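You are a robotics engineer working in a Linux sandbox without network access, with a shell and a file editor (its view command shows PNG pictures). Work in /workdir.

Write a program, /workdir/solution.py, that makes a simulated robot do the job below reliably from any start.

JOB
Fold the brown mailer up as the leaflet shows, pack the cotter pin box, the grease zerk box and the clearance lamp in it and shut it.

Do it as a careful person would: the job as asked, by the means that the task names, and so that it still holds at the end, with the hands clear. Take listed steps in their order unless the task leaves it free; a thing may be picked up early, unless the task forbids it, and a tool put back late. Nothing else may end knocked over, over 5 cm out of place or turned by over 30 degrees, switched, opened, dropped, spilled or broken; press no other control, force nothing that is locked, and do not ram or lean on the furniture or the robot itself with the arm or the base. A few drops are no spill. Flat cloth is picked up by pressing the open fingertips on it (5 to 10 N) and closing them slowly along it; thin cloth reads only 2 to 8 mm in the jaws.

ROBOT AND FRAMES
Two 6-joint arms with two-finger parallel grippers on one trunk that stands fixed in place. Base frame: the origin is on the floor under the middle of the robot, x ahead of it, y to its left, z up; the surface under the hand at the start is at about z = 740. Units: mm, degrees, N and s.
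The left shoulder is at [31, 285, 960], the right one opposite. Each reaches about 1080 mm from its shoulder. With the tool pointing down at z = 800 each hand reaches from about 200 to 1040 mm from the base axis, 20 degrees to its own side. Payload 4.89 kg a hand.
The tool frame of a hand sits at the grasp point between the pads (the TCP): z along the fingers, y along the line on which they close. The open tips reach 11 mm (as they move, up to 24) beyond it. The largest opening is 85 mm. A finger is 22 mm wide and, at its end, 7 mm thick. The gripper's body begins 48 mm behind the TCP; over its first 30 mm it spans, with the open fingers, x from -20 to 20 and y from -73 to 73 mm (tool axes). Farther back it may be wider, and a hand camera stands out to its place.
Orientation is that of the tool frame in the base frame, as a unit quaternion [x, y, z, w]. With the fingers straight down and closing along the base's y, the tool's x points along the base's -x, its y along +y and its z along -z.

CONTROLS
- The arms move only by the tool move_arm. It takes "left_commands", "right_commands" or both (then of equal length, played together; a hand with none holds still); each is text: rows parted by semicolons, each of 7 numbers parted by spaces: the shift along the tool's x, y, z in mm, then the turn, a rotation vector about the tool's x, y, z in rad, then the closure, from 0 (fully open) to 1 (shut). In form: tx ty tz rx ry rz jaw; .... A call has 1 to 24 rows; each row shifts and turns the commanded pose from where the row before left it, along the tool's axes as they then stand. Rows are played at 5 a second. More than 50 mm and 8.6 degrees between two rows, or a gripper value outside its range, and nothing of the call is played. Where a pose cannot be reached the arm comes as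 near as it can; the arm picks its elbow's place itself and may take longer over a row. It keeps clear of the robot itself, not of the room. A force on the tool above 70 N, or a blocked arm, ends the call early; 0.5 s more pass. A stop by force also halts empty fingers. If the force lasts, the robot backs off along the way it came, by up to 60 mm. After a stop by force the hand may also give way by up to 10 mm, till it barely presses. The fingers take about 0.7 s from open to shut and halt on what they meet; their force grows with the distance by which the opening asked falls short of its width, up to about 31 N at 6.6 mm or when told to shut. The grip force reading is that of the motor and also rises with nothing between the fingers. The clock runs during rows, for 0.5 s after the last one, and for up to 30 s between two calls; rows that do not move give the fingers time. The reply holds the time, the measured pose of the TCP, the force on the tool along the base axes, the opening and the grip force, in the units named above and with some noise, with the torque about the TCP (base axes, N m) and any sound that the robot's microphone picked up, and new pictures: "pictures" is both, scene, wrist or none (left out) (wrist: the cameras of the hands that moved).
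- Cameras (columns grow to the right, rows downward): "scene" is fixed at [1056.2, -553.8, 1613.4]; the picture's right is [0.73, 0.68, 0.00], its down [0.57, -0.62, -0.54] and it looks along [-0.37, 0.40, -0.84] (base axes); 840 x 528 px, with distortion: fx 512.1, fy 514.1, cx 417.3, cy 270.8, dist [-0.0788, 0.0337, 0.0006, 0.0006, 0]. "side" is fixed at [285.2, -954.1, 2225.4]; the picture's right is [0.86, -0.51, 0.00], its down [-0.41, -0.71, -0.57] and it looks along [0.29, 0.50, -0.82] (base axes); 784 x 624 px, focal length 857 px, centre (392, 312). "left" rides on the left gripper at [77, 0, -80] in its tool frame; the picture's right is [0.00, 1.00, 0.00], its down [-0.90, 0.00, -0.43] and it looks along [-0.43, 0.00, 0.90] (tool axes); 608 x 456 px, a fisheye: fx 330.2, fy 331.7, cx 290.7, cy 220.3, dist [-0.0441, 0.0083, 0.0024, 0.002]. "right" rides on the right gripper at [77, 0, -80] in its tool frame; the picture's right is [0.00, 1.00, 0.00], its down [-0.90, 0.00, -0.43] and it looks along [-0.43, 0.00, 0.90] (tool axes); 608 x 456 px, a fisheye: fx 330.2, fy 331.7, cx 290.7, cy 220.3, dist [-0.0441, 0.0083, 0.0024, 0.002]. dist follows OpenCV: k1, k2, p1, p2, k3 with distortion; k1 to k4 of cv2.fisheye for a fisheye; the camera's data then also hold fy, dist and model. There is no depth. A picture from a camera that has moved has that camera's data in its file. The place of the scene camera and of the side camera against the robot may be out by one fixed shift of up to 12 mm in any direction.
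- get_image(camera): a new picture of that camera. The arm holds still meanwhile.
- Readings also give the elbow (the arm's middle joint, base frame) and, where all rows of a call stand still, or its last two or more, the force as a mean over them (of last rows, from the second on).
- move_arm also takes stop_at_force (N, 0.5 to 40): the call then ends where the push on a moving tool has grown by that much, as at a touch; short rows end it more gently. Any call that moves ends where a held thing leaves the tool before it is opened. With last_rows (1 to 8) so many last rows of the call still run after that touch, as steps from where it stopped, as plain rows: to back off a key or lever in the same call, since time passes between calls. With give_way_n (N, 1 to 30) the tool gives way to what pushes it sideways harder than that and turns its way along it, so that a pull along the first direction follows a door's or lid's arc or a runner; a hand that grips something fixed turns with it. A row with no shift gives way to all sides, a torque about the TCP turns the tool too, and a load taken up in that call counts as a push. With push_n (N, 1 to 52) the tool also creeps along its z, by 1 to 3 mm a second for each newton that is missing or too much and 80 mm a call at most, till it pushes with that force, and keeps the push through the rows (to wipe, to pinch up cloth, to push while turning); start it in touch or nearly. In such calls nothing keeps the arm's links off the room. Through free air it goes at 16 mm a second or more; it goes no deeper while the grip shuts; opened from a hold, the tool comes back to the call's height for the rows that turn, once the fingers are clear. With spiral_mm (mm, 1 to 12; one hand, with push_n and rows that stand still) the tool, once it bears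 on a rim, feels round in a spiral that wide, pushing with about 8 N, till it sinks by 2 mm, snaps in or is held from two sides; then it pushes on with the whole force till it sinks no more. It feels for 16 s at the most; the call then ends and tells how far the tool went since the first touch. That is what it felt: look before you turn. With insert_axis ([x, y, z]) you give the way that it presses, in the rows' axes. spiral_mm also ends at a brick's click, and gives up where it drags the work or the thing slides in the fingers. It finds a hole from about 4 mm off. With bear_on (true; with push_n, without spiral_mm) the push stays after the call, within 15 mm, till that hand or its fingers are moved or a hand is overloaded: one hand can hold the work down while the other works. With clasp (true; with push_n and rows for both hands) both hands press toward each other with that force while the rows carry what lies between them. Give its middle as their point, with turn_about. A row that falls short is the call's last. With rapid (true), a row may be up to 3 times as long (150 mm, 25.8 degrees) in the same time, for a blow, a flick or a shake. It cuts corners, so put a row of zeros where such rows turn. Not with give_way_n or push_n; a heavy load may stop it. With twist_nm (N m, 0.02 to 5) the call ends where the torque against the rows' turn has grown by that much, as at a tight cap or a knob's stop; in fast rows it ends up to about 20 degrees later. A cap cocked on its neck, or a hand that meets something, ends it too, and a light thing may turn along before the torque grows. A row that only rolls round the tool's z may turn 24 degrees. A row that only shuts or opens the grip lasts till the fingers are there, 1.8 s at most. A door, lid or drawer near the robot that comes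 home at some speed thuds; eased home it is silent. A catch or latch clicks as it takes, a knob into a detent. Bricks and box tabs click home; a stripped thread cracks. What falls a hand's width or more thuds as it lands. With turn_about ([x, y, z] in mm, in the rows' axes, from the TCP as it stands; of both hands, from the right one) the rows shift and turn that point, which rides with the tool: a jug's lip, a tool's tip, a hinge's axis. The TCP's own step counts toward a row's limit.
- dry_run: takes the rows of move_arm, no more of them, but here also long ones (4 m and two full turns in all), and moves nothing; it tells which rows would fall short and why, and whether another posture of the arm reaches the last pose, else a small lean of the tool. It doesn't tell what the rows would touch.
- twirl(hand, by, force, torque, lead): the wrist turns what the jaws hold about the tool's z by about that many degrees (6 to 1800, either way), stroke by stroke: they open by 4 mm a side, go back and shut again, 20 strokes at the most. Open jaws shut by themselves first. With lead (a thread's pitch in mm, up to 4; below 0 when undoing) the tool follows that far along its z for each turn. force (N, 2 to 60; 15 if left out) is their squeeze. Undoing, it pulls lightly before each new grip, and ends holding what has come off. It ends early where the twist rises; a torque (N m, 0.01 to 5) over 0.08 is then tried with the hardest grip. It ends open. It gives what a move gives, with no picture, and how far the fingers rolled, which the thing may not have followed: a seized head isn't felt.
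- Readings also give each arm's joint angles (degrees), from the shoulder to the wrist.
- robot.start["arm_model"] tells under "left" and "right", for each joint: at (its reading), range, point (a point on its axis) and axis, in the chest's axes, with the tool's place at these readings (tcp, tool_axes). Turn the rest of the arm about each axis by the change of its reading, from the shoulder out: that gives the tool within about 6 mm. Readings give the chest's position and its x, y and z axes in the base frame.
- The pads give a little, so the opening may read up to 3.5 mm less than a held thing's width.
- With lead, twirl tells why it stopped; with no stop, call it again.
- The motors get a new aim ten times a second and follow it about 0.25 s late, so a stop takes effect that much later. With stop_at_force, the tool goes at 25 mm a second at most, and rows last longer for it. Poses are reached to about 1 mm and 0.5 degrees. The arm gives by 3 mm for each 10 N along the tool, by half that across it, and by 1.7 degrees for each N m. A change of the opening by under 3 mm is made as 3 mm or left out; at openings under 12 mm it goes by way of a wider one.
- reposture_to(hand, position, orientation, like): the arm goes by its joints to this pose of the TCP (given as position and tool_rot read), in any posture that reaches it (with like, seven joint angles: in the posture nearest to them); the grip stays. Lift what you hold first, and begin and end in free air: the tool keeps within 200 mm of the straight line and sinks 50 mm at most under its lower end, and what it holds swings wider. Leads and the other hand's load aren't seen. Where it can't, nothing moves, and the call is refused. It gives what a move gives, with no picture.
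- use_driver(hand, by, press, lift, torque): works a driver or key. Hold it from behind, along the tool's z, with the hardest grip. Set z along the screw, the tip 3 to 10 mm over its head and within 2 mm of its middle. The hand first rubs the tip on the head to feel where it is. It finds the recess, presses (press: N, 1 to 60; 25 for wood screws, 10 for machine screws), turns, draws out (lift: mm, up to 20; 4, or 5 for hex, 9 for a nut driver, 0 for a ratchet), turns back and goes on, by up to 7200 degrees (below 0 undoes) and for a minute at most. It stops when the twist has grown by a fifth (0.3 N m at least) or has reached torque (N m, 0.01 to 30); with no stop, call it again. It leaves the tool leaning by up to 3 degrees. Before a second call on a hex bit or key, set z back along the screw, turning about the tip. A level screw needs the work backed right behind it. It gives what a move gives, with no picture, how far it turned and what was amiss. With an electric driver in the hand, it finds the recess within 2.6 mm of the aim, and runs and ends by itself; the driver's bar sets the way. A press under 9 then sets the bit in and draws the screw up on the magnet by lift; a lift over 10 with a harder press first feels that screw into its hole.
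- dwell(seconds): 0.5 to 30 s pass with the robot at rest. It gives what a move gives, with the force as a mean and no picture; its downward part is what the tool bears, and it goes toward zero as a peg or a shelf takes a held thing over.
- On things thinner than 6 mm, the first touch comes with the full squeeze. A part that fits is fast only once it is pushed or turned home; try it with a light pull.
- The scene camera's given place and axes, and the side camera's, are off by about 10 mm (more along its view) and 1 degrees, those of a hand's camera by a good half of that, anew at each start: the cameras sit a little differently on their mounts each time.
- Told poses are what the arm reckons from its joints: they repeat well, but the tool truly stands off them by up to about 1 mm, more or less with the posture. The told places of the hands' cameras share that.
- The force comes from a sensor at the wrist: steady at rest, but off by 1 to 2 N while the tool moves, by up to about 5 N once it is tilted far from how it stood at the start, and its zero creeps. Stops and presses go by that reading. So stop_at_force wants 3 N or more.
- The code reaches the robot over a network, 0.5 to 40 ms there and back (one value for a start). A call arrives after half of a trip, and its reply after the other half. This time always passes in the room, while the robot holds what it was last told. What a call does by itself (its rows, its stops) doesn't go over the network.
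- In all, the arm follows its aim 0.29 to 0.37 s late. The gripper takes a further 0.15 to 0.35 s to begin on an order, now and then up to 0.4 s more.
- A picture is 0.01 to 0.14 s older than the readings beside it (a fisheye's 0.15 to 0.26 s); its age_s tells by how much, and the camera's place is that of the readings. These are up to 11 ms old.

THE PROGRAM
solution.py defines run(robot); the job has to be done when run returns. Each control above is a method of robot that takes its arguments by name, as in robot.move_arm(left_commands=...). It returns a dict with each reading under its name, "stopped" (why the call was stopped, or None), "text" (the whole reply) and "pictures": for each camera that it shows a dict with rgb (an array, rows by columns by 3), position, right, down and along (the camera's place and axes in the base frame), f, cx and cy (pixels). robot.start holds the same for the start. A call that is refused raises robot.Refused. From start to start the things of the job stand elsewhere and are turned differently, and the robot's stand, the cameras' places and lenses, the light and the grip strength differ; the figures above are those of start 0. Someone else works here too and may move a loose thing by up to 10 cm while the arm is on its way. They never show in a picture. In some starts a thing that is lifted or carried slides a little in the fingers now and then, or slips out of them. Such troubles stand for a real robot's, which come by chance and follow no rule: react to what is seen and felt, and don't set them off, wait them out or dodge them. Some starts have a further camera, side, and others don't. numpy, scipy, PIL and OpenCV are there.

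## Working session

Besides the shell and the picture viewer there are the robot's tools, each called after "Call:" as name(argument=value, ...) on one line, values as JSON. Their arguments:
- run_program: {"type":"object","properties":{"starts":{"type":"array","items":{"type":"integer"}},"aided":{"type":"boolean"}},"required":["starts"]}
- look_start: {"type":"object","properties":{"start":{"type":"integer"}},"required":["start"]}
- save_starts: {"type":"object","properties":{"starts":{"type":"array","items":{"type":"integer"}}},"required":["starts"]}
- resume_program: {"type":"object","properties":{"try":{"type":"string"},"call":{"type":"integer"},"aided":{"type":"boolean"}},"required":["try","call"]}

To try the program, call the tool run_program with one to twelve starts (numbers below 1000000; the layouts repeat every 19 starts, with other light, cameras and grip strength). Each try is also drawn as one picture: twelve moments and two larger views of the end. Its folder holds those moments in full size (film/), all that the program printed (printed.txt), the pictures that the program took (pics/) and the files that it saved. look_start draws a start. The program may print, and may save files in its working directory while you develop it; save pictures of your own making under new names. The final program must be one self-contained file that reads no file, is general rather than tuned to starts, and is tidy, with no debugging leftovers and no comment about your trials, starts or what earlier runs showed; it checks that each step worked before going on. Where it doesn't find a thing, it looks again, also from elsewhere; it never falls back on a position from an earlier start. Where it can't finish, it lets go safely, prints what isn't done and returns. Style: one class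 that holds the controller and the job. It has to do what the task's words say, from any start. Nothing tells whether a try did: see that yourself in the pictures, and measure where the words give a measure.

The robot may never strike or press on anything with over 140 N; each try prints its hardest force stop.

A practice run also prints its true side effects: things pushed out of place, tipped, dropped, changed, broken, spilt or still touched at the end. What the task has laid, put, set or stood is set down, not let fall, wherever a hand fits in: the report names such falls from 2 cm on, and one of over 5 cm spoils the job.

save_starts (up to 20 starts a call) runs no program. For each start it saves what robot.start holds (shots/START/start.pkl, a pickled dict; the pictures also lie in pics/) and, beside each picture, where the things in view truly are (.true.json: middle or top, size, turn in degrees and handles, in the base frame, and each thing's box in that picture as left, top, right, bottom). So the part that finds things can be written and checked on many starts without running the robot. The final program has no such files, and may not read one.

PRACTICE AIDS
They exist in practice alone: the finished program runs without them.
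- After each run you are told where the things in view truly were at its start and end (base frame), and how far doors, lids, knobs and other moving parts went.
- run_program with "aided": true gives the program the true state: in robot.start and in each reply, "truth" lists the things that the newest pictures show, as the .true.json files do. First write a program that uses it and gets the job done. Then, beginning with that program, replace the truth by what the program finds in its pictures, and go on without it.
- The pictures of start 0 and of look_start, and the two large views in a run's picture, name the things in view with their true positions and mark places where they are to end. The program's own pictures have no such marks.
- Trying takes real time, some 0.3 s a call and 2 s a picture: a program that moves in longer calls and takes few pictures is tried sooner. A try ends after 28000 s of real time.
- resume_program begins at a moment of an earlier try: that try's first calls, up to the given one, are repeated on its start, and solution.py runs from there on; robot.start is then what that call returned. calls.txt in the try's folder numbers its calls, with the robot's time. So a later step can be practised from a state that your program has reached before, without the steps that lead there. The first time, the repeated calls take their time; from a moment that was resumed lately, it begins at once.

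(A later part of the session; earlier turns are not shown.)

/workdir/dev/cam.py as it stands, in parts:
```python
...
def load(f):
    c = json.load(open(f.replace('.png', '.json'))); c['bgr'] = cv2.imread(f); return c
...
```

View /workdir/v/a.png

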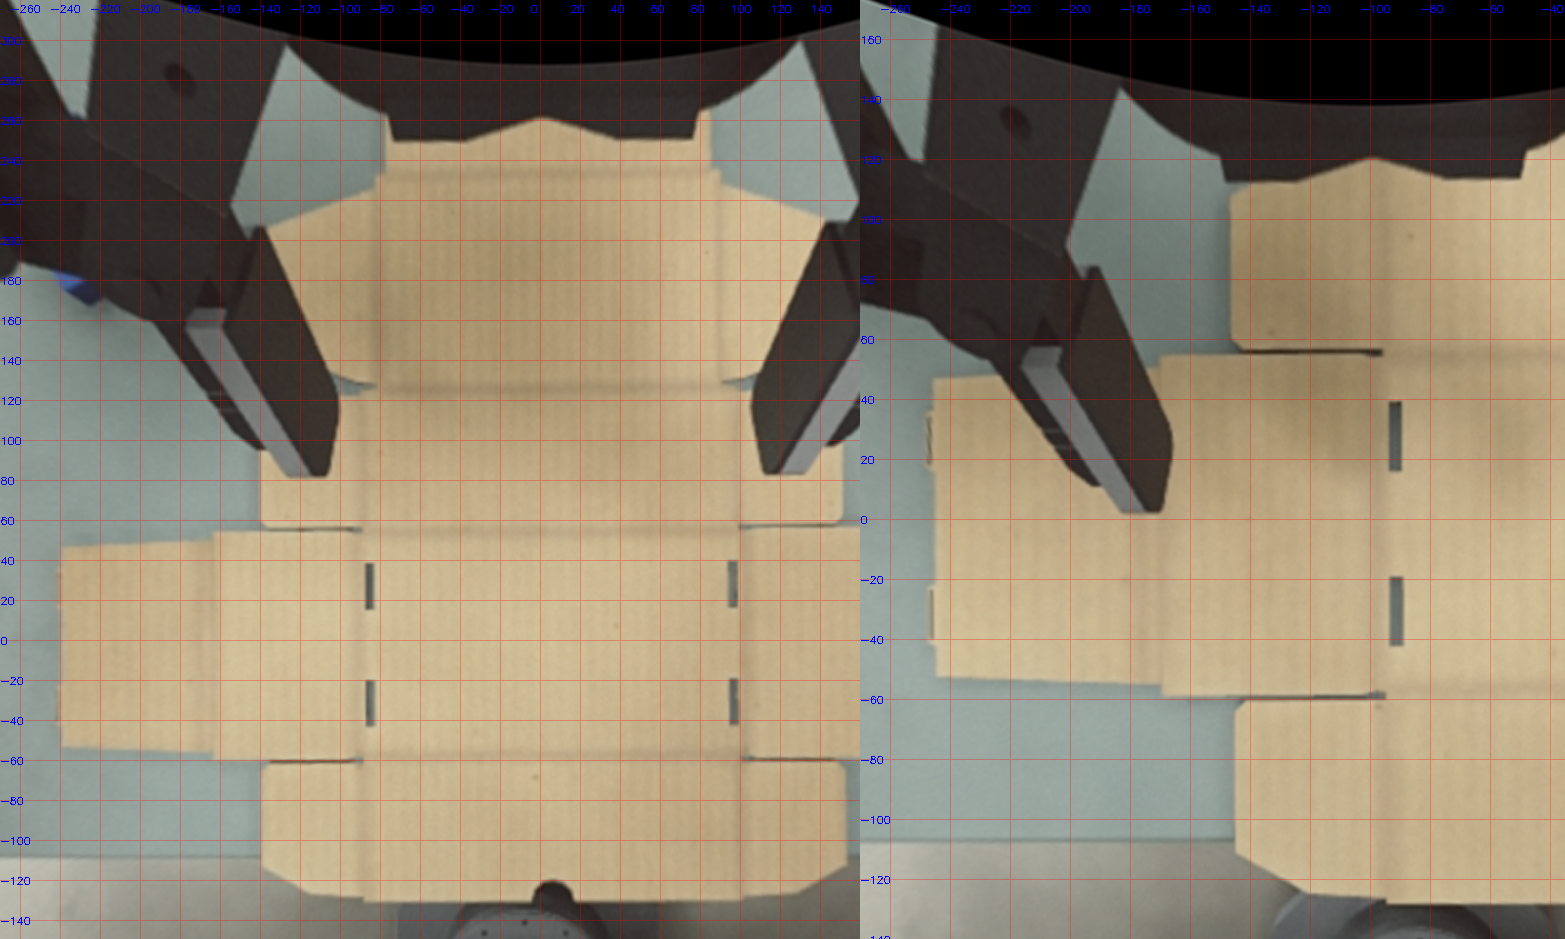

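```bash
cd /workdir; ls; cat dev/lib.py; cat dev/cam.py; cat mk.sh last.sh; nproc; free -g
```

```text
dev
geo.py
last.sh
mk.sh
pics
runs
shots
solution.py
start0
v
import numpy as np, cv2, pickle
from scipy.spatial.transform import Rotation as Rot
np.set_printoptions(precision=1, suppress=True, linewidth=200)
A = np.array
def unit(v):
    v = A(v, float); return v / np.linalg.norm(v)
def frame(z, y):
    z = unit(z); y = A(y, float); y = unit(y - z * (y @ z))
    return np.column_stack([np.cross(y, z), y, z])
def rz(d): return Rot.from_euler('z', d, degrees=True).as_matrix()
def rax(ax, d): return Rot.from_rotvec(unit(ax) * np.radians(d)).as_matrix()
SH = {'front wall':'F','back wall':'B','left front ear':'lfe','right front ear':'rfe','left back ear':'lbe','right back ear':'rbe',
      'left outer wall':'lo','left wall top':'lt','left inner wall':'li','right outer wall':'ro','right wall top':'rt','right inner wall':'ri',
      'lid':'LID','left lid wing':'lw','right lid wing':'rw','tuck flap':'tuck'}
class Dev:
    def __init__(s, robot):
        s.robot = robot; s.r = robot.start; s.T = {}
        s.p = {}; s.R = {}; s.j = {}
        for h in ('left', 'right'):
            s.sync(h); s.j[h] = float(np.clip(1 - s.r[h + '_grip_width'] / 85, 0, 1))
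        s.note(s.r)
    def sync(s, h):
        s.p[h] = A(s.r[h + '_position'], float); s.R[h] = Rot.from_quat(s.r[h + '_tool_rot']).as_matrix()
    def note(s, r):
        s.new = {}
        for t in r.get('truth') or []:
            s.T[t['name']] = t; s.new[t['name']] = t
    def angles(s):
        out = ' '.join('%s=%.0f' % (v, s.new['brown mailer ' + k]['now']) for k, v in SH.items() if 'brown mailer ' + k in s.new)
        m = s.new.get('brown mailer')
        return out + (' | %s yaw %s tilt %s' % (m['centre'], m['yaw'], m['tilt']) if m else '')
    def look(s, tag='', cams=('scene',)):
        new = {}
        for c in cams:
            r = s.robot.get_image(camera=c); s.note(r); new.update(s.new)
        s.new = new
        print(tag, s.angles())
        return r
    def st(s, tag, h):
        r = s.r
        print(tag, h, 't=%.1f' % r['clock'], 'p', A(r[h + '_position']), 'err', A(r[h + '_position']) - s.p[h], 'F', A(r[h + '_ft_force']), 'w', r[h + '_grip_width'], r['stopped'] or '')
    def rows(s, h, poses):
        p, R = s.p[h], s.R[h]; out = []
        for q, Q, j in poses:
            t = R.T @ (q - p); w = Rot.from_matrix(R.T @ Q).as_rotvec()
            out.append('%.3f %.3f %.3f %.5f %.5f %.5f %.3f' % (*t, *w, j)); p, R = q, Q
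        return '; '.join(out)
    def line(s, h, p=None, R=None, j=None, step=40, turn=8, n=1, frm=None):
        p0, R0, j0 = frm or (s.p[h], s.R[h], s.j[h])
        p = p0 if p is None else A(p, float); R = R0 if R is None else R; j = j0 if j is None else j
        w = Rot.from_matrix(R0.T @ R).as_rotvec()
        n = max(n, int(np.ceil(np.linalg.norm(p - p0) / step)), int(np.ceil(np.degrees(np.linalg.norm(w)) / turn)))
        return [(p0 + (p - p0) * k / n, R0 @ Rot.from_rotvec(w * k / n).as_matrix(), j) for k in range(1, n + 1)]
    def chain(s, h, ways, step=40, turn=8):
        out = []; cur = (s.p[h], s.R[h], s.j[h])
        for w in ways:
            w = list(w) + [None] * (3 - len(w))
            out += s.line(h, w[0], w[1], w[2], step, turn, frm=cur); cur = out[-1]
        return out
    def play(s, paths, **kw):
        n = max(len(v) for v in paths.values())
        paths = {h: v + [v[-1]] * (n - len(v)) for h, v in paths.items()}
        for i in range(0, n, 24):
            a = {h + '_commands': s.rows(h, v[i:i + 24]) for h, v in paths.items()}
            s.r = s.robot.move_arm(**a, **kw); s.note(s.r)
            for h, v in paths.items():
                s.p[h], s.R[h], s.j[h] = v[i:i + 24][-1]
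            extra = s.r['text'].split('chest axes')[1].split('\n')[1:]
            extra = [l[:260] for l in extra if l.strip() and 'changed by as much' not in l]
            if extra: print('   >>', extra)
            for h in paths:
                e = np.linalg.norm(A(s.r[h + '_position']) - s.p[h])
                if s.r['stopped'] or 'push_n' in kw or (extra and e > 3): s.sync(h)
                elif e > 5: print('   off', h, e)
            if s.r['stopped']: break
        return s.r
    def go(s, h, p=None, R=None, j=None, step=40, turn=8, n=1, **kw):
        return s.play({h: s.line(h, p, R, j, step, turn, n)}, **kw)
    def mailer(s):
        m = s.T['brown mailer']; c = A(m['centre'], float); c[2] = 740
        yaw = m['yaw']
        s.c = c; s.M = rz(yaw); return c, s.M
    def W(s, u, v, w): return s.c + s.M @ A([u, v, w], float)
    def L(s, p): return s.M.T @ (A(p) - s.c)
    def tool(s, z, x):
        """rotation from tool z and x given in the mailer frame"""
        z = unit(s.M @ A(z, float)); x = s.M @ A(x, float); x = unit(x - z * (x @ z))
        return np.column_stack([x, np.cross(z, x), z])
    def tcp(s, uvw, R, off=(0, 0, 24)):
        return s.W(*uvw) - R @ A(off, float)
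    def F(s, h): return s.M.T @ A(s.r[h + '_ft_force'])
    def tip(s, h, off=(0, 0, 24)):
        return s.L(A(s.r[h + '_position']) + Rot.from_quat(s.r[h + '_tool_rot']).as_matrix() @ A(off, float))
def sin(d): return np.sin(np.radians(d))
def cos(d): return np.cos(np.radians(d))
def ztip(w): return np.sqrt(57.5**2-(w/2-5.7)**2)-33.2
DOWN = A([0,0,-1.])
def lean(du=0, dv=0):
    """tool z for a hand whose body leans du degrees toward +u and dv toward +v"""
    return unit([-np.tan(np.radians(du)), -np.tan(np.radians(dv)), -1])
def hold(d, h, uv, R, o, w, n=35):
    d.go(h, d.tcp((*uv,15),R,o), R, 1-w/85); 
    if np.linalg.norm(A(d.r[h+'_position'])-d.p[h])>3: d.st('SHORT',h)
    d.go(h, d.tcp((*uv,-5),R,o), step=2, stop_at_force=4)
    d.go(h, n=6, push_n=n, bear_on=True, insert_axis=list(R.T@DOWN))
def rep(d, tag, h, o=(0,0,24), cams=('scene',)):
    d.look('%s %s F%s %s'%(tag, d.tip(h,o), d.F(h), (d.r['stopped'] or '')[:60]), cams)
def settle(d, *hs):
    """re-base the commanded pose on the reading, in free air"""
    d.r = d.robot.dwell(seconds=0.5)
    for h in hs: d.sync(h)
def release(d, h, up=45):
    d.go(h, d.p[h]+[0,0,up], step=15); settle(d, h)
def square(d, goal):
    R=frame(DOWN,[0,1,0]); P={'left':(-205,0),'right':(205,0)}
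    for k in range(4):
        d.mailer(); a=-90-d.T['brown mailer']['yaw']; t=A([*goal,740])-d.c
        if abs(a)<1 and np.linalg.norm(t)<5: break
        a*=1.3; t*=1.3
        d.play({h: d.chain(h,[(d.tcp((*P[h],60),R),R,1.),(d.tcp((*P[h],10),R),)]) for h in P})
        d.play({h: d.line(h,d.tcp((*P[h],-1),R),n=3)+[(d.c+t*s+rz(a*s)@(d.tcp((*P[h],-1),R)-d.c), R, 1.) for s in np.linspace(0,1,13)] for h in P})
        d.play({h: d.line(h,d.p[h]+[0,0,60]) for h in P}); d.look('dragged',('scene',))
    d.mailer()
import numpy as np, cv2, json
def project(c, P):
    P = np.asarray(P, float) - np.asarray(c['position'])
    x, y, z = P @ np.asarray(c['right']), P @ np.asarray(c['down']), P @ np.asarray(c['along'])
    fy = c.get('fy', c['f']); k = c.get('dist')
    if c.get('model') == 'fisheye':
        r = np.hypot(x, y) + 1e-9; t = np.arctan2(r, z); t2 = t * t
        d = t * (1 + t2 * (k[0] + t2 * (k[1] + t2 * (k[2] + t2 * k[3])))) / r
        a, b = x * d, y * d
    else:
        z = np.maximum(z, 1e-3); a, b = x / z, y / z
        if k is not None:
            r2 = a * a + b * b; g = 1 + r2 * (k[0] + r2 * (k[1] + r2 * k[4]))
            a, b = a * g + 2 * k[2] * a * b + k[3] * (r2 + 2 * a * a), b * g + k[2] * (r2 + 2 * b * b) + 2 * k[3] * a * b
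    return np.stack([c['f'] * a + c['cx'], fy * b + c['cy']], -1)
def load(f):
    c = json.load(open(f.replace('.png', '.json'))); c['bgr'] = cv2.imread(f); return c
def rect(c, o, ex, ey, xr, yr, s):
    xs = np.arange(xr[0], xr[1], 1 / s); ys = np.arange(yr[1], yr[0], -1 / s)
    X, Y = np.meshgrid(xs, ys)
    P = np.asarray(o, float) + X[..., None] * np.asarray(ex, float) + Y[..., None] * np.asarray(ey, float)
    uv = project(c, P).astype(np.float32)
    return cv2.remap(c['bgr'], uv[..., 0], uv[..., 1], cv2.INTER_CUBIC)
def grid(im, xr, yr, s, d=20):
    o = im.copy()
    for x in range(int(np.ceil(xr[0] / d)) * d, xr[1], d):
        u = int((x - xr[0]) * s); cv2.line(o, (u, 0), (u, im.shape[0]), (0, 0, 255), 1)
    for y in range(int(np.ceil(yr[0] / d)) * d, yr[1], d):
        v = int((yr[1] - y) * s); cv2.line(o, (0, v), (im.shape[1], v), (0, 0, 255), 1)
    o = cv2.addWeighted(o, .3, im, .7, 0)
    for x in range(int(np.ceil(xr[0] / d)) * d, xr[1], d):
        cv2.putText(o, str(x), (int((x - xr[0]) * s) - 10, 12), 0, .35, (255, 0, 0), 1)
    for y in range(int(np.ceil(yr[0] / d)) * d, yr[1], d):
        cv2.putText(o, str(y), (0, int((yr[1] - y) * s) + 4), 0, .35, (255, 0, 0), 1)
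    return o
#!/bin/bash
cd /workdir; cat dev/lib.py - > solution.py
#!/bin/bash
ls -d /workdir/runs/* | sort | tail -1
2
               total        used        free      shared  buff/cache   available
Mem:               3           0           3           0           0           3
Swap:              0           0           0
```

```bash
cd /workdir; ls runs; cat solution.py | sed -n '/^def run/,$p'; cat runs/015_start12/calls.txt | cut -c1-150
```

```text
002_start12
003_start12
004_start12
005_start12
006_start12
007_start12
008_start12
009_start12
010_start12
011_start12
012_start12
013_start12
014_start12
015_start12
016_start12
017_start12
def run(robot):
    d = Dev(robot); d.look(); d.mailer()
    U=35
    def pose(a):
        R=d.tool(lean(15,np.interp(a,[90,150],[-28,-5])),[0,-1,0])
        r=np.interp(a,[0,70,100],[72,72,60]); s=np.interp(a,[0,40,70,100],[18,13,10,0])
        return d.tcp((U,-56.5-r*cos(a)-1.5*sin(a),1.5+r*sin(a)-1.5*cos(a)),R,(-10,0,24-s)),R,1.
    def arc(a0,a,w=3): d.play({'right': [pose(x) for x in np.linspace(a0,a,17)[1:]]+[pose(a)]*w})
    def f(tag):
        r=robot.get_image(camera='scene'); d.note(r); return d.new.get('brown mailer front wall',{}).get('now')
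    arc(60,15)
    release(d,'left',60)
    RL=d.tool(lean(-30,0),[0,-1,0]); d.go('left',d.tcp((-185,0,50),RL),RL)
    hold(d,'left',(-185,0),RL,(0,0,24),0,40)
    a0=15
    for a,w,lo in ((120,0,40),(120,0,40),(120,15,40),(135,0,50),(135,0,50),(150,0,60),(160,0,65),(170,0,70),(175,0,70)):
        arc(a0,a); 
        if w: robot.dwell(seconds=w)
        pk=f(''); F=d.F('right'); arc(a,lo); a0=lo
        print(a,w,'peak',pk,F,'rest',f(''))
    robot.dwell(seconds=30); print('30s',f(''))
    # bend it back
    R=d.tool(lean(0,0),[0,-1,0])
    d.play({'right':d.chain('right',[(d.tcp((U,-100,95),R),R),(d.tcp((U,-20,95),R),),(d.tcp((U,-20,60),R),)])})
    for a in (80,70,60,45,30):
        d.go('right', d.tcp((U,-56.5-62*cos(a)+1.5*sin(a),62*sin(a)+3),R,(10,0,24)),step=5); pk=f(''); F=d.F('right')
        d.go('right', d.tcp((U,-25,60),R),step=10); print('back',a,pk,F,'rest',f(''))
1 2.9 s move_arm
2 6.8 s move_arm
3 7.9 s move_arm
4 7.9 s get_image
5 9.2 s move_arm
6 13.1 s move_arm
7 14.2 s move_arm
8 14.2 s get_image
9 16.1 s move_arm
10 18.0 s move_arm
11 18.0 s get_image
12 19.5 s move_arm
13 19.5 s get_image
14 21.4 s move_arm
15 22.5 s move_arm
16 24.6 s move_arm
17 26.4 s move_arm
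18 29.7 s move_arm
19 29.8 s get_image
20 32.7 s move_arm
21 32.7 s get_image
22 35.6 s move_arm
23 35.6 s get_image
24 38.5 s move_arm
25 38.5 s get_image
26 41.5 s move_arm
27 41.5 s get_image
28 45.3 s move_arm
29 45.3 s get_image
30 48.2 s move_arm
31 48.2 s get_image
32 51.1 s move_arm
33 51.2 s get_image
34 54.1 s move_arm
35 54.1 s get_image
36 57.0 s move_arm
37 57.0 s get_image
38 59.9 s move_arm
39 60.0 s get_image
40 62.9 s move_arm
41 62.9 s get_image
42 93.5 s dwell
43 93.5 s get_image
```

View /workdir/start0/pics/000_scene.png

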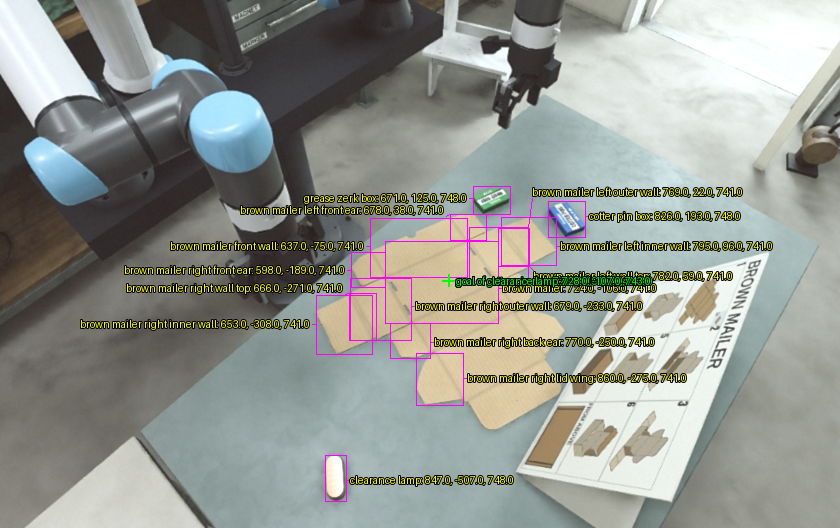

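```bash
cd /workdir; ls -lt v | head -40; python3 -c "
import json;print(json.dumps(json.load(open('shots/12/pics/'+sorted(__import__('os').listdir('shots/12/pics'))[0])),indent=0)[:600])"; ls shots/12/pics; cat shots/12/pics/*scene.true.json | head -c 3500
```

```text
total 8500
-rw-r--r-- 1 agent agent 1371266 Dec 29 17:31 a.png
-rw-r--r-- 1 agent agent 1773083 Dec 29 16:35 leaf.png
-rw-r--r-- 1 agent agent 3000437 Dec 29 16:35 m2.png
-rw-r--r-- 1 agent agent 2551900 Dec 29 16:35 m1.png
{
"position": [
495.9,
259.0,
1152.7
],
"right": [
-0.0001,
1.0,
-0.0018
],
"down": [
0.902,
0.0009,
0.4318
],
"along": [
0.4318,
-0.0015,
-0.902
],
"f": 330.2,
"cx": 290.7,
"cy": 220.3,
"fy": 331.7,
"dist": [
-0.0441,
0.0083,
0.0024,
0.002
],
"model": "fisheye",
"age_s": 0.234
}
000_left.json
000_left.png
000_left.true.json
000_right.json
000_right.png
000_right.true.json
000_scene.json
000_scene.png
000_scene.true.json
000_side.json
000_side.png
000_side.true.json
{"time_s": 0.0, "things": [{"name": "brown mailer", "centre": [646.0, -113.0, 741.0], "size": [196.0, 113.0, 3.0], "yaw": -104.0, "tilt": 0, "foot_top_z": [740.0, 743.0], "box": [301, 312, 388, 403]}, {"name": "cotter pin box", "centre": [819.0, 194.0, 748.0], "size": [75.0, 48.0, 17.0], "yaw": 29.0, "tilt": 0, "foot_top_z": [740.0, 757.0], "box": [388, 221, 431, 249]}, {"name": "brown mailer inside", "top": [650.0, -114.0, 743.0], "size": [152.0, 86.0], "yaw": -104.0}, {"name": "grease zerk box", "centre": [777.0, 350.0, 748.0], "size": [70.0, 44.0, 17.0], "yaw": -176.0, "tilt": 0, "foot_top_z": [740.0, 757.0], "box": [356, 191, 392, 211]}, {"name": "clearance lamp", "centre": [792.0, -350.0, 748.0], "size": [70.0, 30.0, 16.0], "yaw": -95.0, "tilt": 0, "foot_top_z": [740.0, 756.0], "box": [479, 433, 512, 486]}, {"name": "brown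 mailer right inner wall", "centre": [596.0, -321.0, 741.0], "handles": [[589.0, -349.0, 741.0]], "moves": "turns", "axis": [-0.97, 0.24, 0.0], "pivot": [604.0, -286.0, 741.0], "now": 0.0, "shut_open": [90.0, 0.0], "box": [287, 449, 380, 503]}, {"name": "brown mailer right wall top", "centre": [605.0, -283.0, 741.0], "moves": "turns", "axis": [-0.97, 0.24, 0.0], "pivot": [606.0, -280.0, 741.0], "now": 0.0, "shut_open": [90.0, 0.0], "box": [295, 444, 380, 450]}, {"name": "brown mailer right front ear", "centre": [529.0, -208.0, 741.0], "handles": [[528.0, -228.0, 741.0]], "moves": "turns", "axis": [-0.97, 0.24, 0.0], "pivot": [533.0, -183.0, 741.0], "now": -0.0, "shut_open": [90.0, 0.0], "box": [247, 400, 300, 432]}, {"name": "brown mailer right outer wall", "centre": [614.0, -244.0, 741.0], "moves": "turns", "axis": [-0.97, 0.24, 0.0], "pivot": [623.0, -209.0, 741.0], "now": -0.0, "shut_open": [90.0, 0.0], "box": [292, 402, 385, 447]}, {"name": "brown mailer right back ear", "centre": [707.0, -251.0, 741.0], "handles": [[699.0, -269.0, 741.0]], "moves": "turns", "axis": [-0.97, 0.24, 0.0], "pivot": [715.0, -227.0, 741.0], "now": 0.0, "shut_open": [90.0, 0.0], "box": [385, 400, 435, 431]}, {"name": "brown mailer front wall", "centre": [556.0, -91.0, 741.0], "moves": "turns", "axis": [0.24, 0.97, 0.0], "pivot": [591.0, -100.0, 741.0], "now": -0.0, "shut_open": [90.0, 0.0], "box": [248, 314, 319, 401]}, {"name": "brown mailer back wall", "centre": [737.0, -135.0, 741.0], "moves": "turns", "axis": [-0.24, -0.97, 0.0], "pivot": [701.0, -126.0, 741.0], "now": -0.0, "shut_open": [90.0, 0.0], "box": [384, 314, 437, 402]}, {"name": "brown mailer right lid wing", "centre": [798.0, -267.0, 741.0], "handles": [[801.0, -298.0, 741.0]], "moves": "turns", "axis": [-0.97, 0.24, 0.0], "pivot":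 [803.0, -241.0, 741.0], "now": 0.0, "shut_open": [90.0, 0.0], "box": [439, 395, 510, 434]}, {"name": "brown mailer left inner wall", "centre": [697.0, 95.0, 741.0], "handles": [[703.0, 122.0, 741.0]], "moves": "turns", "axis": [0.97, -0.24, 0.0], "pivot": [688.0, 60.0, 741.0], "now": 0.0, "shut_open": [90.0, 0.0], "box": [325, 260, 386, 285]}, {"name": "brown mailer lid", "centre": [825.0, -157.0, 741.0], "moves": "turns", "axis": [-0.24, -0.97, 0.0], "pivot": [772.0, -144.0, 741.0], "now": -0.0, "shut_open": [90.0, 0.0], "box": [432, 317, 515, 397]}, {"name": "brown mailer left front ear", "centre": [585.0, 25.0, 741.0], "handles": [[594.0, 43.0, 741.0]], "moves": "turns", "axis": [0.97, -0.24, 0.0], "pivot": [577.0, 1.0, 741.0], "now": -0.0, "shut_open": [90.0, 0.0], "box": [275, 294, 320, 314]}]}
```

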